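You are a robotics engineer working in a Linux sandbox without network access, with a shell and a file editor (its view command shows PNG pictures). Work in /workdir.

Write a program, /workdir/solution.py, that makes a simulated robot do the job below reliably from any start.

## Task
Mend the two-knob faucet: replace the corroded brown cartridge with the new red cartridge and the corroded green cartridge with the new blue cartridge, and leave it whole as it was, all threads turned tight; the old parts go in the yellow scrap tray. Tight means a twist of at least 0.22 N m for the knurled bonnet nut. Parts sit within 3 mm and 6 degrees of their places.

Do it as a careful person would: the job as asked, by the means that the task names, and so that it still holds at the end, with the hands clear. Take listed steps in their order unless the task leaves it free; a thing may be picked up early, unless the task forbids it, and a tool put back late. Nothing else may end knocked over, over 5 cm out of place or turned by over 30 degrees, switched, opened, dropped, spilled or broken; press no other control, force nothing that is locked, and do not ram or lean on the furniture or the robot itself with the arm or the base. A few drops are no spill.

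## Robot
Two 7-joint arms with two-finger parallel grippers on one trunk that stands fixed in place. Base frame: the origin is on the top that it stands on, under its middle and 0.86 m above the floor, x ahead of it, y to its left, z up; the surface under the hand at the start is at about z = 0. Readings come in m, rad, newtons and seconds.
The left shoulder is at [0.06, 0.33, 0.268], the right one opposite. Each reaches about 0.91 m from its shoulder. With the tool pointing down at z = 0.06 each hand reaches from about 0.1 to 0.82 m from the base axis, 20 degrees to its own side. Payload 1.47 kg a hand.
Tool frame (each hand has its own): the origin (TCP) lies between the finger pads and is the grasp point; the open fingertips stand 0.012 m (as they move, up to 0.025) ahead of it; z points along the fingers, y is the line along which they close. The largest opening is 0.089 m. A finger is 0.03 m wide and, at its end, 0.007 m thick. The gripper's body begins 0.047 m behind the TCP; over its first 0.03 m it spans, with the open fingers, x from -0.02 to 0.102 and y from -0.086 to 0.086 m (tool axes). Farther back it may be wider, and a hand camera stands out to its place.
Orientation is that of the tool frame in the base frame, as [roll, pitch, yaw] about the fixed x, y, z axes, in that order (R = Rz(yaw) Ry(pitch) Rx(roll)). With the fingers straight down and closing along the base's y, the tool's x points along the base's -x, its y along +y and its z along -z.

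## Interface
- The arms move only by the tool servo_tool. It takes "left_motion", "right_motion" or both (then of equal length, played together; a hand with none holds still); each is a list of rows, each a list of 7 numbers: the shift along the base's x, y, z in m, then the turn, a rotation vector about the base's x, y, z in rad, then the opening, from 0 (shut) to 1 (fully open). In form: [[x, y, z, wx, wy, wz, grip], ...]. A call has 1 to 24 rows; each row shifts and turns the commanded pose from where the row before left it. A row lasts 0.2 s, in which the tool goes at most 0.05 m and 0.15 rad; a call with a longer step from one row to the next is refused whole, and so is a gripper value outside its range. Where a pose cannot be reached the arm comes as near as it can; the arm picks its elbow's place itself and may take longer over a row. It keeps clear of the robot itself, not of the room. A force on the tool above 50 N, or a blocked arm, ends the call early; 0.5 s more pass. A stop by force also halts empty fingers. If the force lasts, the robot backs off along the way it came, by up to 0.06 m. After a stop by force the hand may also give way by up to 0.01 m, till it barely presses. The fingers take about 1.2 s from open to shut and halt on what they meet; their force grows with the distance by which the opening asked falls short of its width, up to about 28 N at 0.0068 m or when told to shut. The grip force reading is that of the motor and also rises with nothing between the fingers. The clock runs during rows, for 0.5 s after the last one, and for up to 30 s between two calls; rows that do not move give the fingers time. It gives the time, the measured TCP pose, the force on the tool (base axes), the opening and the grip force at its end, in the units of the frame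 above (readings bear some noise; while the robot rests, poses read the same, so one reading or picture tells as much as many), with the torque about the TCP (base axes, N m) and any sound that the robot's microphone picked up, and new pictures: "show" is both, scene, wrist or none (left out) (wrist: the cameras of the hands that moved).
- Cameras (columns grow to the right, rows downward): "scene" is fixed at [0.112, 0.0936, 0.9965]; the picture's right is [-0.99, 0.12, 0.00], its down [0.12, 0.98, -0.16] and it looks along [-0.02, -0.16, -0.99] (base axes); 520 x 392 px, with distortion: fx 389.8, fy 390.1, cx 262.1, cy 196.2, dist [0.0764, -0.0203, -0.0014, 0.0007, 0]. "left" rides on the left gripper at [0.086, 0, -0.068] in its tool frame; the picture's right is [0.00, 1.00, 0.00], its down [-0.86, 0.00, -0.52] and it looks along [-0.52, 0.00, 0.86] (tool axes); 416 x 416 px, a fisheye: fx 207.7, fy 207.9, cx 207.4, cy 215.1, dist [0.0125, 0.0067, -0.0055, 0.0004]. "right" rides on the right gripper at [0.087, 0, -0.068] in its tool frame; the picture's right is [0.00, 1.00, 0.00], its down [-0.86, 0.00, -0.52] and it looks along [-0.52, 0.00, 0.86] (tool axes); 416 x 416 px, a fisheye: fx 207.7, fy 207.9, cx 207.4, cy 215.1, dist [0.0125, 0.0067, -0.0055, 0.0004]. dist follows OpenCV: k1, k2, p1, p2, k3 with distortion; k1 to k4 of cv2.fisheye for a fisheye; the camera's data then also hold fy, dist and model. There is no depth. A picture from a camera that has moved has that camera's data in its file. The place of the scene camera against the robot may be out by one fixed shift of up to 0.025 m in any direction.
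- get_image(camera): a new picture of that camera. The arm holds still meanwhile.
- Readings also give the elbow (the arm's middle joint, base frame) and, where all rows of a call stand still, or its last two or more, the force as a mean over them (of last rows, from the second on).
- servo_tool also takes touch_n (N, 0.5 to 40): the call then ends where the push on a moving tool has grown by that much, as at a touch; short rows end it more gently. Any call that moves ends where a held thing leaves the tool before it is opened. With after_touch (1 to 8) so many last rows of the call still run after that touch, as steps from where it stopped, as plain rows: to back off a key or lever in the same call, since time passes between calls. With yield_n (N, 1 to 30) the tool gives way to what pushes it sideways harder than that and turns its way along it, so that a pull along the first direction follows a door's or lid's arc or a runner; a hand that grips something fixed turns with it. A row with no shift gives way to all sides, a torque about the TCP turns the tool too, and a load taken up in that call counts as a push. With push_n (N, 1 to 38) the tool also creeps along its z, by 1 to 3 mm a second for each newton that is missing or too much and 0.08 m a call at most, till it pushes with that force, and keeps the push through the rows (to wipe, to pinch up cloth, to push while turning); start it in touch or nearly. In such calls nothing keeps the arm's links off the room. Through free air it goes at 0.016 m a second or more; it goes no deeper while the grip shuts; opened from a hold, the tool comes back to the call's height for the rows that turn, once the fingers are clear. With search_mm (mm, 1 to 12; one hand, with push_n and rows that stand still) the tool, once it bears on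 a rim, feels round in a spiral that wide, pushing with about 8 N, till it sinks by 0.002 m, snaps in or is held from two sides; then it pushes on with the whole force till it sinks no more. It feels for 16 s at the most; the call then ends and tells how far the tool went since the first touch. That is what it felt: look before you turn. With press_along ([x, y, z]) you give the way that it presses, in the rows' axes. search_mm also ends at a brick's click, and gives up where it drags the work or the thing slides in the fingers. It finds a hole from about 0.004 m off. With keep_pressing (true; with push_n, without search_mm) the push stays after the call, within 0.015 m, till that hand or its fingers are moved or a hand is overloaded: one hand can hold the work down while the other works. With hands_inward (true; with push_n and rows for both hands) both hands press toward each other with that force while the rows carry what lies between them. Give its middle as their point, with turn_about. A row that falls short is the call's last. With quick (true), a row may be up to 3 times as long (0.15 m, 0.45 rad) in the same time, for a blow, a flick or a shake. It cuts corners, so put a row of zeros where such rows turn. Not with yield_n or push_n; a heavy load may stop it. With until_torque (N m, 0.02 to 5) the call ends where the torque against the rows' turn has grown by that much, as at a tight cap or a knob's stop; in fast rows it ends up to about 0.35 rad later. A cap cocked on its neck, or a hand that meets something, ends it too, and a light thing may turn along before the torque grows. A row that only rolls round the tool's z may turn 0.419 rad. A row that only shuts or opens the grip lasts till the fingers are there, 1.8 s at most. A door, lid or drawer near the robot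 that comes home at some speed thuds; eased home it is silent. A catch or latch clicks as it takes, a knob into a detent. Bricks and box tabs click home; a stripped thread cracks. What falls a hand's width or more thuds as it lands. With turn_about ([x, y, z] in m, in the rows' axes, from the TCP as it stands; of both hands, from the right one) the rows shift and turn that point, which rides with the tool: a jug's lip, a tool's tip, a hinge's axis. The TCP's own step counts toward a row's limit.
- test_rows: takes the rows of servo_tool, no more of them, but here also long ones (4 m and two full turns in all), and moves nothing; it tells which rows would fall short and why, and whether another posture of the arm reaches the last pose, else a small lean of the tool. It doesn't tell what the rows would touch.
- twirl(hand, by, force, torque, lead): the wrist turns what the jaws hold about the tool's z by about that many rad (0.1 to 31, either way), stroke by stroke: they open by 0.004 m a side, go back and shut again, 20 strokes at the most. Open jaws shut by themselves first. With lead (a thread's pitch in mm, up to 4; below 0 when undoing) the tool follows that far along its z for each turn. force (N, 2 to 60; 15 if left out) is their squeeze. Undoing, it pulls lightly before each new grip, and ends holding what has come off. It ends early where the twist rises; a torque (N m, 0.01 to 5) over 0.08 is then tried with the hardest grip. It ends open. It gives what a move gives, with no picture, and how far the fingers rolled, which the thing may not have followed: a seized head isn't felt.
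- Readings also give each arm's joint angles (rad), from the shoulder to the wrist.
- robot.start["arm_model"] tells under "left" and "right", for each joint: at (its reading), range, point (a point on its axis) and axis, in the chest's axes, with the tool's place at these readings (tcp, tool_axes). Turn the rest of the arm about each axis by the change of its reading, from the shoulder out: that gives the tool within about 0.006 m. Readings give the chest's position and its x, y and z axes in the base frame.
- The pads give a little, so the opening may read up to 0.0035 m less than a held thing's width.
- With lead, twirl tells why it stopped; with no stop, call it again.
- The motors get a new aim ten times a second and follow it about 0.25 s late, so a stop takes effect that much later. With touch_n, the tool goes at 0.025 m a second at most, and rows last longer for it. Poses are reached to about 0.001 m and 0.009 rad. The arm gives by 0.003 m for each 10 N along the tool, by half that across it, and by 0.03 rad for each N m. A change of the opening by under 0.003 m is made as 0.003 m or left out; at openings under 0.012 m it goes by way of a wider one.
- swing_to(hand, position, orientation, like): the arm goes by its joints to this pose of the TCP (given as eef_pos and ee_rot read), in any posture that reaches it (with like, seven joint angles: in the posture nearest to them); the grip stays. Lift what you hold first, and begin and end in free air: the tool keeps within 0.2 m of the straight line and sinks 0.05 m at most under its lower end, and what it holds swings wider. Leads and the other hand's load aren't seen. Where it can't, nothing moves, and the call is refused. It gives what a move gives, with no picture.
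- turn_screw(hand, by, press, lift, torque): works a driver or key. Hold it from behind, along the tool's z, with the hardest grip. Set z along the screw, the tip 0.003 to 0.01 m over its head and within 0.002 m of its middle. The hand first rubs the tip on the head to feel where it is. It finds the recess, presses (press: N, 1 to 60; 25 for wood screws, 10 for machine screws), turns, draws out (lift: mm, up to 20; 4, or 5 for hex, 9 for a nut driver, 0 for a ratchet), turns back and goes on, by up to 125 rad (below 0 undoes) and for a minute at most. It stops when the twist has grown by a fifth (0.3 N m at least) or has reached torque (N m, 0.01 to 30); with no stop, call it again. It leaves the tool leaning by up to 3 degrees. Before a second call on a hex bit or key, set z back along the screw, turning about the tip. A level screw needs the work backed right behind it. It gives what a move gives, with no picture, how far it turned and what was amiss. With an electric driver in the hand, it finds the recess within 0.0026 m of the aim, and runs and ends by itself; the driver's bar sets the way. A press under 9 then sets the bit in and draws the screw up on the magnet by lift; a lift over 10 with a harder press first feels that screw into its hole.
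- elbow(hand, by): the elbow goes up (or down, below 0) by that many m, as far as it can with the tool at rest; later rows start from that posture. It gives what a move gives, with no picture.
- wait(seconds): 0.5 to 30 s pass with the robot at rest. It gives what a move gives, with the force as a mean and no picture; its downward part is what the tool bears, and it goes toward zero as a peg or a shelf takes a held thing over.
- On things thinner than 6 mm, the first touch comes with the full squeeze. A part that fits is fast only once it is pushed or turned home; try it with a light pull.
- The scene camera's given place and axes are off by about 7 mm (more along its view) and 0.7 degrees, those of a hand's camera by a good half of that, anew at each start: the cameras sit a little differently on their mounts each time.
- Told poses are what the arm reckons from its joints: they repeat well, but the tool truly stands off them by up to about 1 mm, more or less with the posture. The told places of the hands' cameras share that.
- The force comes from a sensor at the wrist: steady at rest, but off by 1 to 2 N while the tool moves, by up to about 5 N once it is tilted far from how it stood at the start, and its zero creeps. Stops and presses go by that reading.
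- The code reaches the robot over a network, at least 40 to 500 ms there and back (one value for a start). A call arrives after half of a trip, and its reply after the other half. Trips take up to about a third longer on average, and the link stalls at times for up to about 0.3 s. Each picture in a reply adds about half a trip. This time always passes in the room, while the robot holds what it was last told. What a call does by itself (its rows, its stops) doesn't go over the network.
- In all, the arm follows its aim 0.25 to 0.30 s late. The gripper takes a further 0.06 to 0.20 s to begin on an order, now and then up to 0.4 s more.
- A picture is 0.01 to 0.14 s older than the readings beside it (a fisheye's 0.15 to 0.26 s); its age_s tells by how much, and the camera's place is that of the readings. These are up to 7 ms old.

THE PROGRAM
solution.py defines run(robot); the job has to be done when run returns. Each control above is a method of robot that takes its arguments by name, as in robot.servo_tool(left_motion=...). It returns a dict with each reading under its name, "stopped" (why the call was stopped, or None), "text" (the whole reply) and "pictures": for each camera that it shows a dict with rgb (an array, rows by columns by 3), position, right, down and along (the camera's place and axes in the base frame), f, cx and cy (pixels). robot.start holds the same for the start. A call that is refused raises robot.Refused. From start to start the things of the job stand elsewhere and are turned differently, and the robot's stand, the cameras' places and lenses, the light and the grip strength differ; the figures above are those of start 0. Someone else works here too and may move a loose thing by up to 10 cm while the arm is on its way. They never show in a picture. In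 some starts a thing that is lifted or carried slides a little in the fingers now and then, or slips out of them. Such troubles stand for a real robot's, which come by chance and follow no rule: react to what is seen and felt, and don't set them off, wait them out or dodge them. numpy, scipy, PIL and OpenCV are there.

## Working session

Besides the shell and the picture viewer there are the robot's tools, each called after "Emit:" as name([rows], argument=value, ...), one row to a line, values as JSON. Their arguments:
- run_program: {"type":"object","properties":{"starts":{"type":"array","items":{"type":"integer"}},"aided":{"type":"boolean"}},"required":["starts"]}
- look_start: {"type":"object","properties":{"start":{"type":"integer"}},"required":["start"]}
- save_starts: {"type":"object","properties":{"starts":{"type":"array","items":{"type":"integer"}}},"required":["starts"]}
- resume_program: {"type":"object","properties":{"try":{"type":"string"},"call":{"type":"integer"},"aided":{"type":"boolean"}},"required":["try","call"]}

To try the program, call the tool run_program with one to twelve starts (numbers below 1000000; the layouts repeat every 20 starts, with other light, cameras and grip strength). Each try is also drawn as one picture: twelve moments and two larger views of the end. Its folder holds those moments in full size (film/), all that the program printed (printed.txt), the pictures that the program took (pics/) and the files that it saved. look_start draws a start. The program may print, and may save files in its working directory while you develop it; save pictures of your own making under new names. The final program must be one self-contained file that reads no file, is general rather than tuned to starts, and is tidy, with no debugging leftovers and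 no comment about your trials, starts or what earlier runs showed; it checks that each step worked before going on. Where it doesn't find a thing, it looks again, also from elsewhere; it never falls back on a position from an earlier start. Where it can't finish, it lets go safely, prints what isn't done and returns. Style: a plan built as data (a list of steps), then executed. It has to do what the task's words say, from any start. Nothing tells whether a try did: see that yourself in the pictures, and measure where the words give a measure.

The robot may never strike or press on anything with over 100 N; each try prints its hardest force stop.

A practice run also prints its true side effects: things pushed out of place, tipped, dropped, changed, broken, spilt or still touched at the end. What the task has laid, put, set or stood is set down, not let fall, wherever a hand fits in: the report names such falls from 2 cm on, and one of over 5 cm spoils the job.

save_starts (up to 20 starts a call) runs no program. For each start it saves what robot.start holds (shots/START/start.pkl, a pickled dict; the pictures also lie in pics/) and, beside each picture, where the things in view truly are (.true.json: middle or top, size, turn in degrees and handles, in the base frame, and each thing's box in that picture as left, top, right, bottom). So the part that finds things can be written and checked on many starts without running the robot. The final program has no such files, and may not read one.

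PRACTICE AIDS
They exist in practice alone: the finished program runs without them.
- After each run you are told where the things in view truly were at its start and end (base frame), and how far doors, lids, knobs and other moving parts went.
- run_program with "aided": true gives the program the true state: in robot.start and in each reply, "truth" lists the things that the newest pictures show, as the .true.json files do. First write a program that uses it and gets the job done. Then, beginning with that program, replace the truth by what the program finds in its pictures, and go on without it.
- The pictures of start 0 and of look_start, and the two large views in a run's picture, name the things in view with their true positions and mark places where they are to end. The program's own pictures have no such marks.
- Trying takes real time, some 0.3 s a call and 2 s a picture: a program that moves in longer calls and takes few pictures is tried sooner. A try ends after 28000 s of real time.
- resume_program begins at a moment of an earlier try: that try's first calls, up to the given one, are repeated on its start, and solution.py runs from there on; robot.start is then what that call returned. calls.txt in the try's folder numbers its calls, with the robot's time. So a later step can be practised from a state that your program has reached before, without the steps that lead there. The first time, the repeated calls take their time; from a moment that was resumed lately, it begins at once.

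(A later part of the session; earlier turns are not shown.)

Emit:
run_program(starts=[103,106,107,109,110,111,112,113,114,115])

```text
start 103: the program ran to its end; ended at 1481 s after 1045 calls; force stops 0; side effects: none; picture: runs/052_start103/film.png
truly, at the start (base frame, m): new red cartridge middle [0.378, -0.005, 0.042], turned 17.0 degrees; new blue cartridge middle [0.183, 0.038, 0.03], turned 153.0 degrees; chrome spout cover middle [0.301, 0.12, 0.096], turned -90.0 degrees; red faucet knob middle [0.335, 0.171, 0.106], turned -90.0 degrees; blue faucet knob middle [0.335, 0.069, 0.106], turned -90.0 degrees; scrap top [0.345, 0.328, 0.016], turned -90.0 degrees; yellow scrap tray middle [0.345, 0.328, 0.023], turned -90.0 degrees; brush washer key middle [0.46, -0.02, 0.038], slid to -0.0 (shut 0.0, open 0.003); nail lamp timer key middle [0.498, 0.538, 0.086], slid to -0.0 (shut 0.0, open 0.003); battery charger middle [0.543, 0.3, 0.024], turned -90.0 degrees; shaker start key middle [0.46, 0.165, 0.035], slid to -0.0 (shut 0.0, open 0.003); brush washer middle [0.513, -0.04, 0.073], turned -90.0 degrees; nail lamp middle [0.483, 0.51, 0.042], turned -90.0 degrees; shaker cradle middle [0.505, 0.148, 0.049], turned to -0.0 degrees (shut 0.0, open 8.0); battery charger plug middle [0.726, 0.32, 0.192], turned -90.0 degrees; faucet body middle [0.335, 0.12, 0.045], turned -90.0 degrees
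truly, at the end (base frame, m): chrome spout cover middle [0.304, 0.119, 0.096], turned -91.0 degrees; red faucet knob middle [0.337, 0.171, 0.106], turned -89.0 degrees; blue faucet knob middle [0.337, 0.069, 0.106], turned -90.0 degrees; corroded brown cartridge middle [0.359, 0.299, 0.046], turned -60.0 degrees; corroded green cartridge middle [0.359, 0.353, 0.046], turned -119.0 degrees; scrap top [0.347, 0.327, 0.016], turned -90.0 degrees; gel nail swatch middle [0.272, 0.52, 0.004], turned 0.0 degrees; gel nail swatch middle [0.272, 0.46, 0.004], turned 0.0 degrees; nail lamp timer key middle [0.498, 0.538, 0.086], slid to -0.0 (shut 0.0, open 0.003); beaker middle [0.26, -0.37, 0.043], turned 0.0 degrees; flosser wand middle [0.471, -0.39, 0.126], turned -90.0 degrees; nail lamp middle [0.483, 0.51, 0.042], turned -90.0 degrees; yellow scrap tray middle [0.347, 0.327, 0.023], turned -90.0 degrees; wax pot middle [0.55, 0.724, 0.089], turned -90.0 degrees; flosser switch middle [0.492, -0.335, 0.038], turned to -0.0 degrees (shut 0.0, open 50.0); wax warmer middle [0.547, 0.74, 0.057], turned -90.0 degrees
truly, parts that move: brush washer key slides from 0 (shut) to 3 (open) mm: -0 at the start, -0 to -0 on the way, -0 at the end; nail lamp timer key slides from 0 (shut) to 3 (open) mm: -0 at the start, -0 to -0 on the way, -0 at the end; shaker start key slides from 0 (shut) to 3 (open) mm: -0 at the start, -0 to -0 on the way, -0 at the end; shaker cradle turns from 0 (shut) to 8 (open) degrees: -0 at the start, -0 to -0 on the way, -0 at the end; flosser switch turns from 0 (shut) to 50 (open) degrees: -0 at the start, -0 to -0 on the way, -0 at the end; charger switch turns from 0 (shut) to 50 (open) degrees: -0 at the start, -0 to -0 on the way, -0 at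 the end; wax warmer dial turns from 0 (shut) to 200 (open) degrees: 0 at the start, 0 to 0 on the way, 0 at the end; wax warmer lid turns from 0 (shut) to 105 (open) degrees: -0 at the start, -0 to -0 on the way, -0 at the end
The faucet is mended.

start 106: the program ran to its end; ended at 1605 s after 1117 calls; force stops 0; side effects: none; picture: runs/052_start106/film.png
truly, at the start (base frame, m): new red cartridge middle [0.266, -0.179, 0.042], turned 45.0 degrees; new blue cartridge middle [0.342, -0.227, 0.042], turned -171.0 degrees; chrome spout cover middle [0.301, -0.03, 0.096], turned -90.0 degrees; red faucet knob middle [0.335, 0.021, 0.106], turned -90.0 degrees; blue faucet knob middle [0.335, -0.081, 0.106], turned -90.0 degrees; scrap top [0.345, 0.178, 0.016], turned -90.0 degrees; brush washer key middle [0.46, -0.17, 0.038], slid to -0.0 (shut 0.0, open 0.003); yellow scrap tray middle [0.345, 0.178, 0.023], turned -90.0 degrees; faucet body middle [0.335, -0.03, 0.045], turned -90.0 degrees; shaker start key middle [0.46, 0.015, 0.035], slid to -0.0 (shut 0.0, open 0.003); brush washer middle [0.513, -0.19, 0.073], turned -90.0 degrees; shaker cradle middle [0.505, -0.002, 0.049], turned to -0.0 degrees (shut 0.0, open 8.0); charger switch middle [0.515, 0.19, 0.027], turned to -0.0 degrees (shut 0.0, open 50.0); rechargeable battery middle [0.536, -0.046, 0.058], turned 0.0 degrees; polish shaker middle [0.498, -0.01, 0.03], turned -90.0 degrees; faucet repair board middle [0.295, -0.03, 0.02], turned -90.0 degrees
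truly, at the end (base frame, m): new blue cartridge middle [0.337, -0.08, 0.082], turned -171.0 degrees; chrome spout cover middle [0.303, -0.029, 0.096], turned -90.0 degrees; red faucet knob middle [0.336, 0.022, 0.106], turned -89.0 degrees; blue faucet knob middle [0.337, -0.08, 0.106], turned -89.0 degrees; corroded brown cartridge middle [0.358, 0.152, 0.046], turned -90.0 degrees; corroded green cartridge middle [0.358, 0.207, 0.046], turned -91.0 degrees; scrap top [0.346, 0.179, 0.016], turned -90.0 degrees; beaker middle [0.26, -0.52, 0.043], turned 0.0 degrees; flosser wand middle [0.471, -0.54, 0.126], turned -90.0 degrees; gel nail swatch middle [0.272, 0.43, 0.004], turned 0.0 degrees; gel nail swatch middle [0.272, 0.37, 0.004], turned 0.0 degrees; flosser switch middle [0.492, -0.485, 0.038], turned to -0.0 degrees (shut 0.0, open 50.0); wax pot middle [0.55, 0.574, 0.089], turned -90.0 degrees; nail lamp timer key middle [0.498, 0.388, 0.086], slid to -0.0 (shut 0.0, open 0.003); wax warmer middle [0.547, 0.59, 0.057], turned -90.0 degrees; water flosser middle [0.551, -0.51, 0.088], turned -90.0 degrees
truly, parts that move: brush washer key slides from 0 (shut) to 3 (open) mm: -0 at the start, -0 to -0 on the way, -0 at the end; shaker start key slides from 0 (shut) to 3 (open) mm: -0 at the start, -0 to -0 on the way, -0 at the end; shaker cradle turns from 0 (shut) to 8 (open) degrees: -0 at the start, -0 to -0 on the way, -0 at the end; charger switch turns from 0 (shut) to 50 (open) degrees: -0 at the start, -0 to -0 on the way, -0 at the end; flosser switch turns from 0 (shut) to 50 (open) degrees: -0 at the start, -0 to -0 on the way, -0 at the end; nail lamp timer key slides from 0 (shut) to 3 (open) mm: -0 at the start, -0 to -0 on the way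, -0 at the end; wax warmer lid turns from 0 (shut) to 105 (open) degrees: -0 at the start, -0 to -0 on the way, -0 at the end; wax warmer dial turns from 0 (shut) to 200 (open) degrees: 0 at the start, 0 to 0 on the way, 0 at the end
The faucet is mended.

start 107: the program ran to its end; ended at 1601 s after 1150 calls; force stops 0; side effects: none; picture: runs/052_start107/film.png
truly, at the start (base frame, m): new red cartridge middle [0.1, -0.076, 0.01], turned 86.0 degrees; new blue cartridge middle [0.372, -0.193, 0.026], turned 107.0 degrees; chrome spout cover middle [0.251, -0.08, 0.096], turned -90.0 degrees; red faucet knob middle [0.285, -0.029, 0.106], turned -90.0 degrees; blue faucet knob middle [0.285, -0.131, 0.106], turned -90.0 degrees; scrap top [0.295, 0.128, 0.016], turned -90.0 degrees; brush washer key middle [0.41, -0.22, 0.038], slid to -0.0 (shut 0.0, open 0.003); faucet body middle [0.285, -0.08, 0.045], turned -90.0 degrees; brush washer middle [0.463, -0.24, 0.073], turned -90.0 degrees; shaker start key middle [0.41, -0.035, 0.035], slid to -0.0 (shut 0.0, open 0.003); shaker cradle middle [0.455, -0.052, 0.049], turned to -0.0 degrees (shut 0.0, open 8.0); toothbrush dock plug middle [0.676, -0.34, 0.192], turned -90.0 degrees; yellow scrap tray middle [0.295, 0.128, 0.023], turned -90.0 degrees; water flosser plug middle [0.676, -0.4, 0.192], turned -90.0 degrees; rechargeable battery middle [0.486, -0.096, 0.058], turned 0.0 degrees; faucet repair board middle [0.245, -0.08, 0.02], turned -90.0 degrees
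truly, at the end (base frame, m): new red cartridge middle [0.287, -0.028, 0.082], turned -172.0 degrees; new blue cartridge middle [0.287, -0.13, 0.082], turned 60.0 degrees; chrome spout cover middle [0.254, -0.078, 0.096], turned -90.0 degrees; knurled bonnet nut middle [0.287, -0.028, 0.075], turned 138.0 degrees; knurled bonnet nut middle [0.287, -0.13, 0.075], turned 19.0 degrees; red faucet knob middle [0.287, -0.028, 0.106], turned -91.0 degrees; blue faucet knob middle [0.287, -0.13, 0.106], turned -90.0 degrees; corroded brown cartridge middle [0.286, 0.103, 0.046], turned -91.0 degrees; corroded green cartridge middle [0.289, 0.154, 0.046], turned -60.0 degrees; scrap top [0.299, 0.129, 0.016], turned -90.0 degrees; filling jug middle [0.257, 0.579, 0.063], turned 100.0 degrees; beaker middle [0.21, -0.57, 0.043], turned 0.0 degrees; flosser wand middle [0.421, -0.59, 0.126], turned -90.0 degrees; wax warmer lid middle [0.5, 0.54, 0.12], turned to -0.0 degrees (shut 0.0, open 105.0); wax warmer dial middle [0.408, 0.54, 0.034], turned to 0.0 degrees (shut 0.0, open 200.0); flosser switch middle [0.442, -0.535, 0.038], turned to -0.0 degrees (shut 0.0, open 50.0)
truly, parts that move: brush washer key slides from 0 (shut) to 3 (open) mm: -0 at the start, -0 to -0 on the way, -0 at the end; shaker start key slides from 0 (shut) to 3 (open) mm: -0 at the start, -0 to -0 on the way, -0 at the end; shaker cradle turns from 0 (shut) to 8 (open) degrees: -0 at the start, -0 to -0 on the way, -0 at the end; flosser switch turns from 0 (shut) to 50 (open) degrees: -0 at the start, -0 to -0 on the way, -0 at the end; nail lamp timer key slides from 0 (shut) to 3 (open) mm: -0 at the start, -0 to -0 on the way, -0 at the end; charger switch turns from 0 (shut) to 50 (open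) degrees: -0 at the start, -0 to -0 on the way, -0 at the end; wax warmer lid turns from 0 (shut) to 105 (open) degrees: -0 at the start, -0 to -0 on the way, -0 at the end; wax warmer dial turns from 0 (shut) to 200 (open) degrees: 0 at the start, 0 to 0 on the way, 0 at the end
The faucet is mended.

start 109: the program ran to its end; ended at 1709 s after 1277 calls; force stops 1, the hardest at 50 N; side effects: none; picture: runs/052_start109/film.png
truly, at the start (base frame, m): new red cartridge middle [0.21, 0.012, 0.042], turned 24.0 degrees; new blue cartridge middle [0.155, -0.059, 0.01], turned -94.0 degrees; chrome spout cover middle [0.301, 0.02, 0.096], turned -90.0 degrees; red faucet knob middle [0.335, 0.071, 0.106], turned -90.0 degrees; blue faucet knob middle [0.335, -0.031, 0.106], turned -90.0 degrees; scrap top [0.345, 0.228, 0.016], turned -90.0 degrees; brush washer key middle [0.46, -0.12, 0.038], slid to -0.0 (shut 0.0, open 0.003); brush washer middle [0.513, -0.14, 0.073], turned -90.0 degrees; rechargeable battery middle [0.536, 0.004, 0.058], turned 0.0 degrees; shaker cradle middle [0.505, 0.048, 0.049], turned to -0.0 degrees (shut 0.0, open 8.0); faucet body middle [0.335, 0.02, 0.045], turned -90.0 degrees; yellow scrap tray middle [0.345, 0.228, 0.023], turned -90.0 degrees; shaker start key middle [0.46, 0.065, 0.035], slid to -0.0 (shut 0.0, open 0.003); polish shaker middle [0.498, 0.04, 0.03], turned -90.0 degrees; toothbrush dock plug middle [0.726, -0.24, 0.192], turned -90.0 degrees; nail lamp timer key middle [0.498, 0.438, 0.086], slid to -0.0 (shut 0.0, open 0.003)
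truly, at the end (base frame, m): chrome spout cover middle [0.303, 0.022, 0.096], turned -90.0 degrees; red faucet knob middle [0.337, 0.073, 0.106], turned -90.0 degrees; blue faucet knob middle [0.336, -0.029, 0.106], turned -89.0 degrees; corroded brown cartridge middle [0.36, 0.202, 0.046], turned -89.0 degrees; corroded green cartridge middle [0.334, 0.255, 0.046], turned -32.0 degrees; scrap top [0.347, 0.229, 0.016], turned -90.0 degrees; beaker middle [0.26, -0.47, 0.043], turned 0.0 degrees; gel nail swatch middle [0.272, 0.48, 0.004], turned 0.0 degrees; flosser wand middle [0.471, -0.49, 0.126], turned -90.0 degrees; gel nail swatch middle [0.272, 0.42, 0.004], turned 0.0 degrees; nail lamp timer key middle [0.498, 0.438, 0.086], slid to -0.0 (shut 0.0, open 0.003); gel nail swatch middle [0.272, 0.36, 0.004], turned 0.0 degrees; wax pot middle [0.55, 0.624, 0.089], turned -90.0 degrees; flosser switch middle [0.492, -0.435, 0.038], turned to -0.0 degrees (shut 0.0, open 50.0); wax warmer middle [0.547, 0.64, 0.057], turned -90.0 degrees; nail lamp middle [0.483, 0.41, 0.042], turned -90.0 degrees
truly, parts that move: brush washer key slides from 0 (shut) to 3 (open) mm: -0 at the start, -0 to -0 on the way, -0 at the end; shaker cradle turns from 0 (shut) to 8 (open) degrees: -0 at the start, -0 to -0 on the way, -0 at the end; shaker start key slides from 0 (shut) to 3 (open) mm: -0 at the start, -0 to -0 on the way, -0 at the end; nail lamp timer key slides from 0 (shut) to 3 (open) mm: -0 at the start, -0 to -0 on the way, -0 at the end; charger switch turns from 0 (shut) to 50 (open) degrees: -0 at the start, -0 to -0 on the way, -0 at the end; flosser switch turns from 0 (shut) to 50 (open) degrees: -0 at the start, -0 to -0 on the way, -0 at the end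; wax warmer dial turns from 0 (shut) to 200 (open) degrees: 0 at the start, 0 to 0 on the way, 0 at the end; wax warmer lid turns from 0 (shut) to 105 (open) degrees: -0 at the start, -0 to -0 on the way, -0 at the end
stand_up blue cartridge: the blue cartridge slipped out of the fingers
The faucet is mended.

start 110: the program ran to its end; ended at 2168 s after 1408 calls; force stops 0; side effects: none; picture: runs/052_start110/film.png
truly, at the start (base frame, m): new red cartridge middle [0.185, 0.026, 0.03], turned -158.0 degrees; new blue cartridge middle [0.297, 0.001, 0.042], turned -91.0 degrees; chrome spout cover middle [0.301, 0.12, 0.096], turned -90.0 degrees; red faucet knob middle [0.335, 0.171, 0.106], turned -90.0 degrees; blue faucet knob middle [0.335, 0.069, 0.106], turned -90.0 degrees; scrap top [0.345, 0.328, 0.016], turned -90.0 degrees; nail lamp timer key middle [0.498, 0.538, 0.086], slid to -0.0 (shut 0.0, open 0.003); brush washer key middle [0.46, -0.02, 0.038], slid to -0.0 (shut 0.0, open 0.003); nail lamp middle [0.483, 0.51, 0.042], turned -90.0 degrees; rechargeable battery middle [0.536, 0.104, 0.058], turned 0.0 degrees; brush washer middle [0.513, -0.04, 0.073], turned -90.0 degrees; shaker cradle middle [0.505, 0.148, 0.049], turned to -0.0 degrees (shut 0.0, open 8.0); faucet body middle [0.335, 0.12, 0.045], turned -90.0 degrees; charger switch middle [0.515, 0.34, 0.027], turned to -0.0 degrees (shut 0.0, open 50.0); shaker start key middle [0.46, 0.165, 0.035], slid to -0.0 (shut 0.0, open 0.003); polish shaker middle [0.498, 0.14, 0.03], turned -90.0 degrees
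truly, at the end (base frame, m): new red cartridge middle [0.185, 0.026, 0.03], turned -158.0 degrees; new blue cartridge middle [0.298, 0.002, 0.042], turned -90.0 degrees; chrome spout cover middle [0.329, -0.222, 0.052], turned 0.0 degrees; knurled bonnet nut middle [0.358, -0.008, 0.021], turned -36.0 degrees; knurled bonnet nut middle [0.337, 0.07, 0.075], turned -90.0 degrees; red faucet knob middle [0.243, 0.021, 0.028], turned 0.0 degrees; blue faucet knob middle [0.348, -0.079, 0.028], turned -90.0 degrees; corroded brown cartridge middle [0.357, 0.303, 0.046], turned -88.0 degrees; corroded green cartridge middle [0.337, 0.07, 0.082], turned -90.0 degrees; scrap top [0.346, 0.329, 0.016], turned -90.0 degrees; gel nail swatch middle [0.272, 0.46, 0.004], turned 0.0 degrees; beaker middle [0.26, -0.37, 0.043], turned 0.0 degrees; flosser wand middle [0.471, -0.39, 0.126], turned -90.0 degrees; nail lamp middle [0.483, 0.51, 0.042], turned -90.0 degrees; yellow scrap tray middle [0.346, 0.329, 0.023], turned -90.0 degrees; flosser switch middle [0.492, -0.335, 0.038], turned to -0.0 degrees (shut 0.0, open 50.0)
truly, parts that move: nail lamp timer key slides from 0 (shut) to 3 (open) mm: -0 at the start, -0 to -0 on the way, -0 at the end; brush washer key slides from 0 (shut) to 3 (open) mm: -0 at the start, -0 to -0 on the way, -0 at the end; shaker cradle turns from 0 (shut) to 8 (open) degrees: -0 at the start, -0 to -0 on the way, -0 at the end; charger switch turns from 0 (shut) to 50 (open) degrees: -0 at the start, -0 to -0 on the way, -0 at the end; shaker start key slides from 0 (shut) to 3 (open) mm: -0 at the start, -0 to -0 on the way, -0 at the end; wax warmer lid turns from 0 (shut) to 105 (open) degrees: -0 at the start, -0 to -0 on the way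, -0 at the end; flosser switch turns from 0 (shut) to 50 (open) degrees: -0 at the start, -0 to -0 on the way, -0 at the end; wax warmer dial turns from 0 (shut) to 200 (open) degrees: 0 at the start, 0 to 0 on the way, 0 at the end
scrap brown cartridge: the brown cartridge is not found
scrap brown cartridge: the brown cartridge is not found
scrap brown cartridge: the brown cartridge is not found
scrap brown cartridge: the brown cartridge is not found
scrap brown cartridge: the brown cartridge is not found
scrap brown cartridge: the brown cartridge is not found
scrap brown cartridge: the brown cartridge is not found
Not done: scrap brown cartridge; insert red cartridge; screw_on red nut; take_off blue nut; scrap green cartridge; insert blue cartridge; screw_on blue nut; fit_cover cover; fit_knob red knob; fit_knob blue knob; sight_faucet; withdraw

start 111: the program ran to its end; ended at 1691 s after 1095 calls; force stops 0; side effects: none; picture: runs/052_start111/film.png
truly, at the start (base frame, m): new red cartridge middle [0.223, -0.162, 0.042], turned 10.0 degrees; new blue cartridge middle [0.297, -0.147, 0.042], turned -152.0 degrees; chrome spout cover middle [0.301, -0.03, 0.096], turned -90.0 degrees; red faucet knob middle [0.335, 0.021, 0.106], turned -90.0 degrees; blue faucet knob middle [0.335, -0.081, 0.106], turned -90.0 degrees; scrap top [0.345, 0.178, 0.016], turned -90.0 degrees; brush washer key middle [0.46, -0.17, 0.038], slid to -0.0 (shut 0.0, open 0.003); brush washer middle [0.513, -0.19, 0.073], turned -90.0 degrees; rechargeable battery middle [0.536, -0.046, 0.058], turned 0.0 degrees; yellow scrap tray middle [0.345, 0.178, 0.023], turned -90.0 degrees; faucet body middle [0.335, -0.03, 0.045], turned -90.0 degrees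; shaker start key middle [0.46, 0.015, 0.035], slid to -0.0 (shut 0.0, open 0.003); shaker cradle middle [0.505, -0.002, 0.049], turned to -0.0 degrees (shut 0.0, open 8.0); charger switch middle [0.515, 0.19, 0.027], turned to -0.0 degrees (shut 0.0, open 50.0); toothbrush dock plug middle [0.726, -0.29, 0.192], turned -90.0 degrees; polish shaker middle [0.498, -0.01, 0.03], turned -90.0 degrees
truly, at the end (base frame, m): new red cartridge middle [0.337, 0.024, 0.082], turned 10.0 degrees; new blue cartridge middle [0.336, -0.078, 0.082], turned -152.0 degrees; chrome spout cover middle [0.302, -0.026, 0.096], turned -90.0 degrees; knurled bonnet nut middle [0.337, 0.024, 0.075], turned 134.0 degrees; knurled bonnet nut middle [0.336, -0.078, 0.075], turned -173.0 degrees; red faucet knob middle [0.337, 0.024, 0.106], turned -88.0 degrees; blue faucet knob middle [0.336, -0.078, 0.106], turned -90.0 degrees; corroded brown cartridge middle [0.359, 0.153, 0.046], turned -88.0 degrees; corroded green cartridge middle [0.359, 0.208, 0.046], turned -88.0 degrees; scrap top [0.346, 0.18, 0.016], turned -90.0 degrees; beaker middle [0.26, -0.52, 0.043], turned 0.0 degrees; flosser wand middle [0.471, -0.54, 0.126], turned -90.0 degrees; gel nail swatch middle [0.272, 0.43, 0.004], turned 0.0 degrees; gel nail swatch middle [0.272, 0.37, 0.004], turned 0.0 degrees; flosser switch middle [0.492, -0.485, 0.038], turned to -0.0 degrees (shut 0.0, open 50.0); wax pot middle [0.55, 0.574, 0.089], turned -90.0 degrees
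truly, parts that move: brush washer key slides from 0 (shut) to 3 (open) mm: -0 at the start, -0 to -0 on the way, -0 at the end; shaker start key slides from 0 (shut) to 3 (open) mm: -0 at the start, -0 to -0 on the way, -0 at the end; shaker cradle turns from 0 (shut) to 8 (open) degrees: -0 at the start, -0 to -0 on the way, -0 at the end; charger switch turns from 0 (shut) to 50 (open) degrees: -0 at the start, -0 to -0 on the way, -0 at the end; flosser switch turns from 0 (shut) to 50 (open) degrees: -0 at the start, -0 to -0 on the way, -0 at the end; nail lamp timer key slides from 0 (shut) to 3 (open) mm: -0 at the start, -0 to -0 on the way, -0 at the end; wax warmer lid turns from 0 (shut) to 105 (open) degrees: -0 at the start, -0 to -0 on the way, -0 at the end; wax warmer dial turns from 0 (shut) to 200 (open) degrees: 0 at the start, 0 to 0 on the way, 0 at the end
The faucet is mended.

start 112: the program ran to its end; ended at 1498 s after 1094 calls; force stops 0; side effects: none; picture: runs/052_start112/film.png
truly, at the start (base frame, m): new red cartridge middle [0.152, -0.081, 0.01], turned 89.0 degrees; new blue cartridge middle [0.268, -0.113, 0.042], turned 142.0 degrees; chrome spout cover middle [0.301, 0.02, 0.096], turned -90.0 degrees; red faucet knob middle [0.335, 0.071, 0.106], turned -90.0 degrees; blue faucet knob middle [0.335, -0.031, 0.106], turned -90.0 degrees; scrap top [0.345, 0.228, 0.016], turned -90.0 degrees; brush washer key middle [0.46, -0.12, 0.038], slid to -0.0 (shut 0.0, open 0.003); faucet body middle [0.335, 0.02, 0.045], turned -90.0 degrees; brush washer middle [0.513, -0.14, 0.073], turned -90.0 degrees; rechargeable battery middle [0.536, 0.004, 0.058], turned 0.0 degrees; faucet repair board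 middle [0.295, 0.02, 0.02], turned -90.0 degrees; shaker cradle middle [0.505, 0.048, 0.049], turned to -0.0 degrees (shut 0.0, open 8.0); shaker start key middle [0.46, 0.065, 0.035], slid to -0.0 (shut 0.0, open 0.003); yellow scrap tray middle [0.345, 0.228, 0.023], turned -90.0 degrees; polish shaker middle [0.498, 0.04, 0.03], turned -90.0 degrees; toothbrush dock plug middle [0.726, -0.24, 0.192], turned -90.0 degrees
truly, at the end (base frame, m): new blue cartridge middle [0.337, -0.031, 0.082], turned 142.0 degrees; chrome spout cover middle [0.302, 0.02, 0.096], turned -90.0 degrees; red faucet knob middle [0.336, 0.071, 0.106], turned -89.0 degrees; blue faucet knob middle [0.336, -0.031, 0.106], turned -90.0 degrees; corroded brown cartridge middle [0.358, 0.199, 0.046], turned -53.0 degrees; corroded green cartridge middle [0.36, 0.255, 0.046], turned -91.0 degrees; scrap top [0.347, 0.228, 0.016], turned -90.0 degrees; beaker middle [0.26, -0.47, 0.043], turned 0.0 degrees; gel nail swatch middle [0.272, 0.48, 0.004], turned 0.0 degrees; flosser wand middle [0.471, -0.49, 0.126], turned -90.0 degrees; gel nail swatch middle [0.272, 0.42, 0.004], turned 0.0 degrees; nail lamp timer key middle [0.498, 0.438, 0.086], slid to -0.0 (shut 0.0, open 0.003); gel nail swatch middle [0.272, 0.36, 0.004], turned 0.0 degrees; wax pot middle [0.55, 0.624, 0.089], turned -90.0 degrees; flosser switch middle [0.492, -0.435, 0.038], turned to -0.0 degrees (shut 0.0, open 50.0); wax warmer middle [0.547, 0.64, 0.057], turned -90.0 degrees
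truly, parts that move: brush washer key slides from 0 (shut) to 3 (open) mm: -0 at the start, -0 to -0 on the way, -0 at the end; shaker cradle turns from 0 (shut) to 8 (open) degrees: -0 at the start, -0 to -0 on the way, -0 at the end; shaker start key slides from 0 (shut) to 3 (open) mm: -0 at the start, -0 to -0 on the way, -0 at the end; charger switch turns from 0 (shut) to 50 (open) degrees: -0 at the start, -0 to -0 on the way, -0 at the end; flosser switch turns from 0 (shut) to 50 (open) degrees: -0 at the start, -0 to -0 on the way, -0 at the end; nail lamp timer key slides from 0 (shut) to 3 (open) mm: -0 at the start, -0 to -0 on the way, -0 at the end; wax warmer dial turns from 0 (shut) to 200 (open) degrees: 0 at the start, 0 to 0 on the way, 0 at the end; wax warmer lid turns from 0 (shut) to 105 (open) degrees: -0 at the start, -0 to -0 on the way, -0 at the end
The faucet is mended.

start 113: the program ran to its end; ended at 1404 s after 1029 calls; force stops 0; side effects: none; picture: runs/052_start113/film.png
truly, at the start (base frame, m): new red cartridge middle [0.306, -0.247, 0.042], turned -84.0 degrees; new blue cartridge middle [0.199, -0.141, 0.042], turned 99.0 degrees; chrome spout cover middle [0.301, -0.03, 0.096], turned -90.0 degrees; red faucet knob middle [0.335, 0.021, 0.106], turned -90.0 degrees; blue faucet knob middle [0.335, -0.081, 0.106], turned -90.0 degrees; scrap top [0.345, 0.178, 0.016], turned -90.0 degrees; brush washer key middle [0.46, -0.17, 0.038], slid to -0.0 (shut 0.0, open 0.003); faucet body middle [0.335, -0.03, 0.045], turned -90.0 degrees; shaker start key middle [0.46, 0.015, 0.035], slid to -0.0 (shut 0.0, open 0.003); yellow scrap tray middle [0.345, 0.178, 0.023], turned -90.0 degrees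; shaker cradle middle [0.505, -0.002, 0.049], turned to -0.0 degrees (shut 0.0, open 8.0); brush washer middle [0.513, -0.19, 0.073], turned -90.0 degrees; charger switch middle [0.515, 0.19, 0.027], turned to -0.0 degrees (shut 0.0, open 50.0); faucet repair board middle [0.295, -0.03, 0.02], turned -90.0 degrees; rechargeable battery middle [0.536, -0.046, 0.058], turned 0.0 degrees; polish shaker middle [0.498, -0.01, 0.03], turned -90.0 degrees
truly, at the end (base frame, m): new red cartridge middle [0.337, 0.021, 0.082], turned -84.0 degrees; new blue cartridge middle [0.336, -0.081, 0.082], turned 97.0 degrees; chrome spout cover middle [0.302, -0.03, 0.096], turned -90.0 degrees; knurled bonnet nut middle [0.337, 0.021, 0.075], turned 18.0 degrees; knurled bonnet nut middle [0.336, -0.081, 0.075], turned 82.0 degrees; red faucet knob middle [0.337, 0.021, 0.106], turned -90.0 degrees; blue faucet knob middle [0.336, -0.081, 0.106], turned -90.0 degrees; corroded brown cartridge middle [0.358, 0.15, 0.046], turned -60.0 degrees; corroded green cartridge middle [0.358, 0.207, 0.046], turned -89.0 degrees; scrap top [0.347, 0.178, 0.016], turned -90.0 degrees; beaker middle [0.26, -0.52, 0.043], turned 0.0 degrees; flosser wand middle [0.471, -0.54, 0.126], turned -90.0 degrees; gel nail swatch middle [0.272, 0.43, 0.004], turned 0.0 degrees; gel nail swatch middle [0.272, 0.37, 0.004], turned 0.0 degrees; flosser switch middle [0.492, -0.485, 0.038], turned to -0.0 degrees (shut 0.0, open 50.0); wax pot middle [0.55, 0.574, 0.089], turned -90.0 degrees
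truly, parts that move: brush washer key slides from 0 (shut) to 3 (open) mm: -0 at the start, -0 to -0 on the way, -0 at the end; shaker start key slides from 0 (shut) to 3 (open) mm: -0 at the start, -0 to -0 on the way, -0 at the end; shaker cradle turns from 0 (shut) to 8 (open) degrees: -0 at the start, -0 to -0 on the way, -0 at the end; charger switch turns from 0 (shut) to 50 (open) degrees: -0 at the start, -0 to -0 on the way, -0 at the end; flosser switch turns from 0 (shut) to 50 (open) degrees: -0 at the start, -0 to -0 on the way, -0 at the end; nail lamp timer key slides from 0 (shut) to 3 (open) mm: -0 at the start, -0 to -0 on the way, -0 at the end; wax warmer lid turns from 0 (shut) to 105 (open) degrees: -0 at the start, -0 to -0 on the way, -0 at the end; wax warmer dial turns from 0 (shut) to 200 (open) degrees: 0 at the start, 0 to 0 on the way, 0 at the end
The faucet is mended.

start 114: the program ran to its end; ended at 285 s after 224 calls; force stops 0; side effects: none; picture: runs/052_start114/film.png
truly, at the start (base frame, m): new red cartridge middle [0.341, -0.051, 0.042], turned 24.0 degrees; new blue cartridge middle [0.279, -0.176, 0.042], turned -36.0 degrees; chrome spout cover middle [0.251, -0.03, 0.096], turned -90.0 degrees; red faucet knob middle [0.285, 0.021, 0.106], turned -90.0 degrees; blue faucet knob middle [0.285, -0.081, 0.106], turned -90.0 degrees; scrap top [0.172, -0.018, 0.016], turned 9.0 degrees; brush washer plug middle [0.676, 0.11, 0.192], turned -90.0 degrees; battery charger plug middle [0.676, 0.17, 0.192], turned -90.0 degrees; shaker cradle middle [0.455, -0.002, 0.049], turned to -0.0 degrees (shut 0.0, open 8.0); shaker start key middle [0.41, 0.015, 0.035], slid to -0.0 (shut 0.0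, open 0.003); rechargeable battery middle [0.486, -0.046, 0.058], turned 0.0 degrees; charger switch middle [0.465, 0.19, 0.027], turned to -0.0 degrees (shut 0.0, open 50.0); battery charger middle [0.493, 0.15, 0.024], turned -90.0 degrees; brush washer key middle [0.41, -0.17, 0.038], slid to -0.0 (shut 0.0, open 0.003); polish shaker middle [0.448, -0.01, 0.03], turned -90.0 degrees; battery charger cord middle [0.632, 0.163, 0.059]
truly, at the end (base frame, m): new red cartridge middle [0.341, -0.051, 0.042], turned 23.0 degrees; new blue cartridge middle [0.288, 0.131, 0.042], turned -35.0 degrees; chrome spout cover middle [0.251, -0.03, 0.096], turned -90.0 degrees; red faucet knob middle [0.285, 0.021, 0.106], turned -90.0 degrees; blue faucet knob middle [0.285, -0.081, 0.106], turned -90.0 degrees; scrap top [0.172, -0.018, 0.016], turned 9.0 degrees; filling jug middle [0.257, 0.629, 0.063], turned 100.0 degrees; beaker middle [0.21, -0.52, 0.043], turned 0.0 degrees; flosser wand middle [0.421, -0.54, 0.126], turned -90.0 degrees; wax warmer lid middle [0.5, 0.59, 0.12], turned to -0.0 degrees (shut 0.0, open 105.0); wax pot middle [0.5, 0.574, 0.089], turned -90.0 degrees; gel nail swatch middle [0.222, 0.43, 0.004], turned 0.0 degrees; flosser switch middle [0.442, -0.485, 0.038], turned to -0.0 degrees (shut 0.0, open 50.0); nail lamp timer key middle [0.448, 0.388, 0.086], slid to -0.0 (shut 0.0, open 0.003); wax warmer middle [0.497, 0.59, 0.057], turned -90.0 degrees; water flosser middle [0.501, -0.51, 0.088], turned -90.0 degrees
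truly, parts that move: shaker cradle turns from 0 (shut) to 8 (open) degrees: -0 at the start, -0 to -0 on the way, -0 at the end; shaker start key slides from 0 (shut) to 3 (open) mm: -0 at the start, -0 to -0 on the way, -0 at the end; charger switch turns from 0 (shut) to 50 (open) degrees: -0 at the start, -0 to -0 on the way, -0 at the end; brush washer key slides from 0 (shut) to 3 (open) mm: -0 at the start, -0 to -0 on the way, -0 at the end; flosser switch turns from 0 (shut) to 50 (open) degrees: -0 at the start, -0 to -0 on the way, -0 at the end; nail lamp timer key slides from 0 (shut) to 3 (open) mm: -0 at the start, -0 to -0 on the way, -0 at the end; wax warmer lid turns from 0 (shut) to 105 (open) degrees: -0 at the start, -0 to -0 on the way, -0 at the end; wax warmer dial turns from 0 (shut) to 200 (open) degrees: 0 at the start, 0 to 0 on the way, 0 at the end
stand_up red cartridge: no hand gets at the red cartridge
stand_up red cartridge: no hand gets at the red cartridge
stand_up red cartridge: no hand gets at the red cartridge
stand_up red cartridge: no hand gets at the red cartridge
stand_up red cartridge: no hand gets at the red cartridge
stand_up red cartridge: no hand gets at the red cartridge
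stand_up red cartridge: no hand gets at the red cartridge
Not done: stand_up red cartridge; stand_up blue cartridge; take_off blue knob; take_off red knob; take_off cover; take_off red nut; scrap brown cartridge; insert red cartridge; screw_on red nut; take_off blue nut; scrap green cartridge; insert blue cartridge; screw_on blue nut; fit_cover cover; fit_knob red knob; fit_knob blue knob; sight_faucet; withdraw

start 115: the program ran to its end; ended at 1541 s after 1123 calls; force stops 0; side effects: none; picture: runs/052_start115/film.png
truly, at the start (base frame, m): new red cartridge middle [0.265, -0.215, 0.042], turned 146.0 degrees; new blue cartridge middle [0.227, -0.163, 0.042], turned 18.0 degrees; chrome spout cover middle [0.301, -0.03, 0.096], turned -90.0 degrees; red faucet knob middle [0.335, 0.021, 0.106], turned -90.0 degrees; blue faucet knob middle [0.335, -0.081, 0.106], turned -90.0 degrees; scrap top [0.345, 0.178, 0.016], turned -90.0 degrees; brush washer key middle [0.46, -0.17, 0.038], slid to -0.0 (shut 0.0, open 0.003); faucet body middle [0.335, -0.03, 0.045], turned -90.0 degrees; yellow scrap tray middle [0.345, 0.178, 0.023], turned -90.0 degrees; shaker start key middle [0.46, 0.015, 0.035], slid to -0.0 (shut 0.0, open 0.003); brush washer middle [0.513, -0.19, 0.073], turned -90.0 degrees; shaker cradle middle [0.505, -0.002, 0.049], turned to -0.0 degrees (shut 0.0, open 8.0); rechargeable battery middle [0.536, -0.046, 0.058], turned 0.0 degrees; faucet repair board middle [0.295, -0.03, 0.02], turned -90.0 degrees; battery charger middle [0.543, 0.15, 0.024], turned -90.0 degrees; polish shaker middle [0.498, -0.01, 0.03], turned -90.0 degrees
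truly, at the end (base frame, m): new red cartridge middle [0.337, 0.021, 0.082], turned 145.0 degrees; new blue cartridge middle [0.336, -0.081, 0.082], turned 17.0 degrees; chrome spout cover middle [0.302, -0.031, 0.096], turned -90.0 degrees; knurled bonnet nut middle [0.337, 0.021, 0.075], turned 101.0 degrees; knurled bonnet nut middle [0.336, -0.081, 0.075], turned -132.0 degrees; red faucet knob middle [0.337, 0.021, 0.106], turned -91.0 degrees; blue faucet knob middle [0.336, -0.081, 0.106], turned -89.0 degrees; corroded brown cartridge middle [0.357, 0.152, 0.046], turned -69.0 degrees; corroded green cartridge middle [0.336, 0.203, 0.046], turned -58.0 degrees; scrap top [0.346, 0.178, 0.016], turned -90.0 degrees; beaker middle [0.26, -0.52, 0.043], turned 0.0 degrees; flosser wand middle [0.471, -0.54, 0.126], turned -90.0 degrees; gel nail swatch middle [0.272, 0.37, 0.004], turned 0.0 degrees; flosser switch middle [0.492, -0.485, 0.038], turned to -0.0 degrees (shut 0.0, open 50.0); wax pot middle [0.55, 0.574, 0.089], turned -90.0 degrees; nail lamp timer key middle [0.498, 0.388, 0.086], slid to -0.0 (shut 0.0, open 0.003)
truly, parts that move: brush washer key slides from 0 (shut) to 3 (open) mm: -0 at the start, -0 to -0 on the way, -0 at the end; shaker start key slides from 0 (shut) to 3 (open) mm: -0 at the start, -0 to -0 on the way, -0 at the end; shaker cradle turns from 0 (shut) to 8 (open) degrees: -0 at the start, -0 to -0 on the way, -0 at the end; flosser switch turns from 0 (shut) to 50 (open) degrees: -0 at the start, -0 to -0 on the way, -0 at the end; nail lamp timer key slides from 0 (shut) to 3 (open) mm: -0 at the start, -0 to -0 on the way, -0 at the end; charger switch turns from 0 (shut) to 50 (open) degrees: -0 at the start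, -0 to -0 on the way, -0 at the end; wax warmer lid turns from 0 (shut) to 105 (open) degrees: -0 at the start, -0 to -0 on the way, -0 at the end; wax warmer dial turns from 0 (shut) to 200 (open) degrees: 0 at the start, 0 to 0 on the way, 0 at the end
take_off cover: the cover slipped out of the fingers
The faucet is mended.
```

View /workdir/runs/052_start114/film.png

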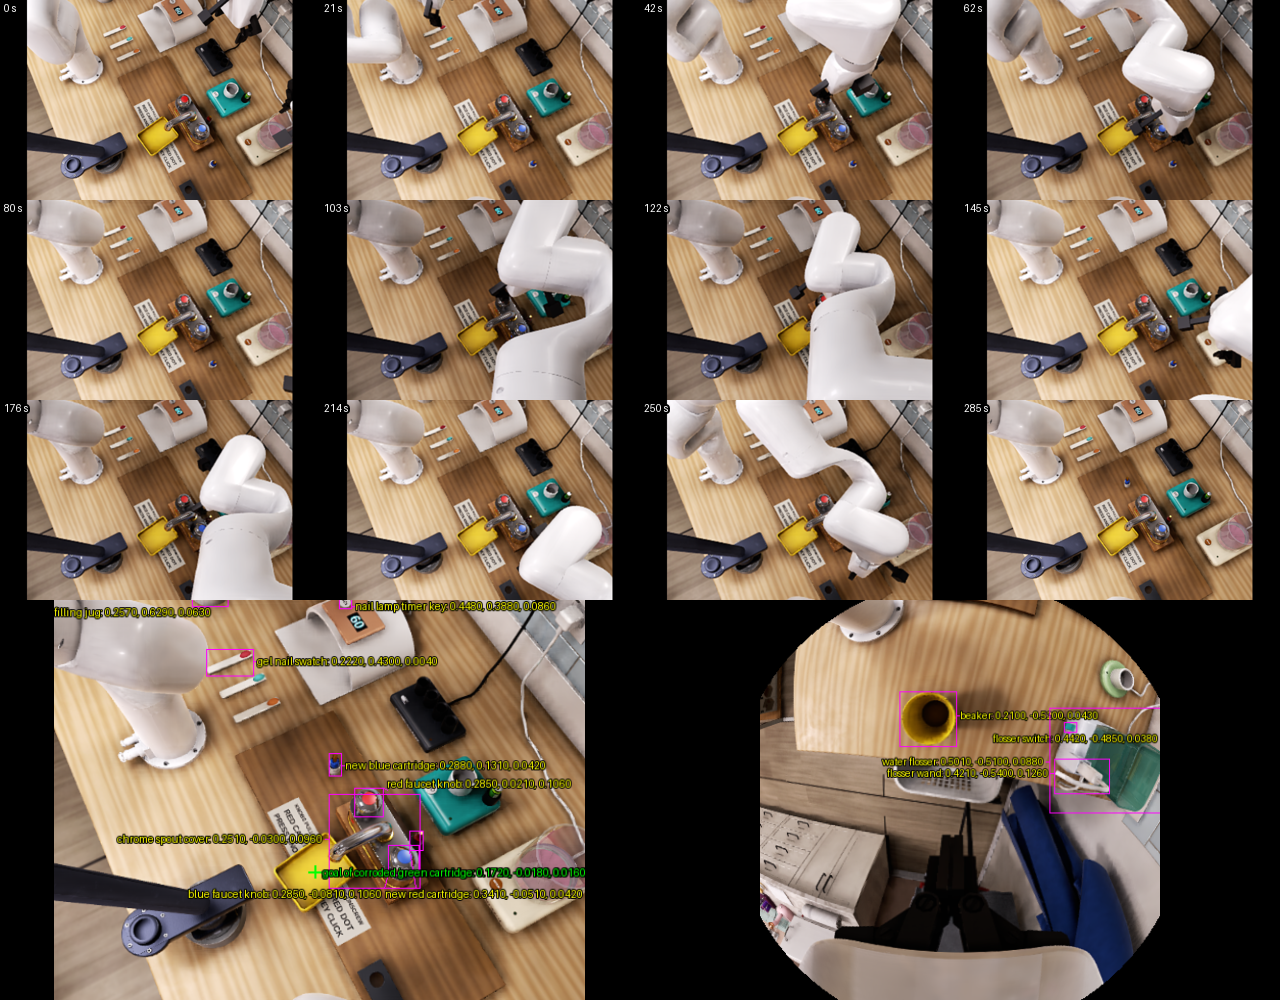

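```bash
cd /workdir; ls runs/052_start110 runs/052_start110/pics | head -20; ls runs/052_start110/pics | wc -l; grep -n "get_image" runs/052_start110/calls.txt | sed -n 45,75p | cut -c1-120; cat dev/ol.py; cat runs/052_start110/pics/$(ls runs/052_start110/pics | grep json | sed -n 10p)
```

```text
runs/052_start110:
calls.txt
film
film.png
pics
printed.txt
solution.py

runs/052_start110/pics:
000_left.json
000_left.png
000_right.json
000_right.png
000_scene.json
000_scene.png
012_right.json
012_right.png
023_left.json
023_left.png
029_left.json
386
501:501 768.3 s get_image
506:506 773.2 s get_image
563:563 862.0 s get_image
568:568 871.3 s get_image
575:575 877.7 s get_image
580:580 883.1 s get_image
585:585 891.9 s get_image
590:590 901.9 s get_image
595:595 907.2 s get_image
600:600 917.6 s get_image
605:605 922.9 s get_image
610:610 929.5 s get_image
615:615 936.0 s get_image
625:625 950.1 s get_image
630:630 955.3 s get_image
639:639 975.7 s get_image
644:644 981.0 s get_image
649:649 986.5 s get_image
654:654 991.8 s get_image
659:659 1000.2 s get_image
664:664 1006.7 s get_image
674:674 1023.5 s get_image
679:679 1028.7 s get_image
688:688 1052.1 s get_image
693:693 1057.5 s get_image
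698:698 1066.4 s get_image
703:703 1077.7 s get_image
708:708 1082.9 s get_image
713:713 1093.4 s get_image
718:718 1098.8 s get_image
723:723 1103.8 s get_image
import pickle,time,json,glob,os,sys
for f in sorted(glob.glob('/workdir/src/[1-7]_*.py')): exec(compile(open(f).read(),f,'exec'))
np.set_printoptions(precision=4,suppress=True,linewidth=200,legacy='1.25')
class Fake:
    Refused=RuntimeError
    def __init__(s,n): s.start=pickle.load(open(f'/workdir/shots/{n%20}/start.pkl','rb'))
def load(run,cls=None):
    n=int(run.split('start')[-1]); D=pickle.load(open(f'/workdir/runs/{run}/views.pkl','rb')); T=D['truth']
    b=(cls or Finder)(Fake(n)); V=D['views']
    vs=[View(d['pic'],d['rot']) for d in V]
    p=b.faucet_in(vs[:2]) or b.faucet_in(vs[:2]+vs[-4:]); b.set_faucet(p); out=[]; b.est=[]
    for arm in b.arms[::-1]:
        out+=b.calibrate(arm,[v for v,d in zip(vs,V) if d['tag'] in ('cal','sweep','start') and d['side']==arm.side]); b.est.append(b.faucet)
    return b,out,T
RUNS=['015_start0','015_start4']+[os.path.basename(r) for r in sorted(glob.glob('/workdir/runs/016_*'))]

def overlay(view,marks,pose,half=30,z=5,line=True):
    c=np.round(view.project(pose(marks[0].points.mean(0)))).astype(int); M=np.array([[z,0,-(c[0]-half)*z+0.],[0,z,-(c[1]-half)*z]])
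    im=cv2.warpAffine(np.clip(view.picture['rgb']*view.gains,0,255).astype(np.uint8),M,(2*half*z,)*2,flags=cv2.INTER_CUBIC)[:,:,::-1].copy()
    for m in marks:
        if m.weight>=0 and line: cv2.polylines(im,[cv2.convexHull(np.round(view.project(pose(m.points))*z+M[:,2]).astype(np.int32))],True,(0,255,0),1)
    cv2.putText(im,'%.2f'%view.quality(marks,pose),(2,12),0,0.45,(255,255,0),1)
    return im
def sheet(ims,cols):
    while len(ims)%cols: ims.append(np.zeros_like(ims[0]))
    cv2.imwrite('/workdir/dev/m.png',np.vstack([np.hstack(ims[i:i+cols]) for i in range(0,len(ims),cols)]))
_ALL=None
def quick(run,cls=None):
    global _ALL
    if _ALL is None: _ALL=pickle.load(open('/workdir/dev/all.pkl','rb'))
    D=_ALL[run]; b=(cls or Finder)(Fake(int(run.split('start')[-1]))); b.set_faucet(Pose(*D['faucet']))
    for a,(e,g) in zip(b.arms,D['err']): a.camera_error,a.camera_gains=e,g
    return b,[View(p,t,*D['err'][s]) for (p,t),s in zip(D['views'],D['sides'])],D['T']
def state(run,index,joints=None):
    st=pickle.load(open(f'/workdir/runs/{run}/state{index:02d}.pkl','rb')); f=Fake(int(run.split('start')[-1])); f.start['arm_model']=st['model']
    b=Plumber(f); b.faucet,b.keep_out=Pose(*st['faucet']),st['keep_out']
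    for n,(place,pose) in st['parts'].items(): b.parts[n].place,b.parts[n].pose=place,pose and Pose(*pose)
    for a,d in zip(b.arms,st['arms']):
        a.__dict__.update(d); a.aim=Pose(*a.aim); q=a.chain.posture(a.aim)
        if q is not None: b.readings[a.side+'_joint angles']=q
    return b
def vload(run,i):
    d=pickle.load(open(f'/workdir/runs/{run}/v{i:03d}.pkl','rb')); v=View(d['pic'],d['rot'],d['err'],d['gains']); v.d=d
    if d['faucet']: v.blank('chrome',Pose(*d['faucet'])(LABEL))
    return v
def without(b,run):
    W=[]
    for pic,tool,g,o,ax in pickle.load(open(f'/workdir/runs/{run}/state01.pkl','rb'))['without']:
        W.append(View(pic,tool,gains=g)); W[-1].origin,W[-1].axes=o,ax; W[-1].blank('chrome',Pose(*pickle.load(open(f'/workdir/runs/{run}/state01.pkl','rb'))['faucet'])(LABEL))
    for p in b.parts.values():
        if 'red c' not in p.name and 'blue c' not in p.name and p.name!='tray': p.views_without=W
TN = {'cover': 'chrome spout cover', 'tray': 'yellow scrap tray', 'red knob': 'red faucet knob', 'blue knob': 'blue faucet knob',
      'red nut': 'knurled bonnet nut', 'blue nut': 'knurled bonnet nut', 'red cartridge': 'new red cartridge', 'blue cartridge': 'new blue cartridge',
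      'brown cartridge': 'corroded brown cartridge', 'green cartridge': 'corroded green cartridge'}
import re
def steps(run):
    out=[]
    for l in open(f'/workdir/runs/{run}/log.txt'):
        if l.startswith('====='): out.append((eval(l[6:l.index(' calls')]),[]))
        m=re.match(r'\s*view (\d+)',l)
        if m: out[-1][1].append(int(m.group(1)))
    return out
def crop(view,point,half=30,z=4,text=''):
    c=view.project(np.array(point,float)); M=np.array([[z,0,-(c[0]-half)*z],[0,z,-(c[1]-half)*z]])
    im=cv2.warpAffine(np.clip(view.picture['rgb']*view.gains,0,255).astype(np.uint8),M,(2*half*z,)*2,flags=cv2.INTER_CUBIC)[:,:,::-1].copy()
    cv2.putText(im,text,(2,12),0,0.45,(255,255,0),1); return im
def truths(v,name): return [t for t in v.d['truth'] or [] if t['name']==TN[name]]
{"position": [0.3362, 0.2546, 0.2577], "right": [1.0, 0.0026, 0.0025], "down": [0.001, -0.8568, 0.5158], "along": [0.0034, -0.5158, -0.8568], "f": 207.7, "cx": 207.4, "cy": 215.1, "fy": 207.9, "dist": [0.0125, 0.0067, -0.0055, 0.0004], "model": "fisheye", "age_s": 0.203}
```

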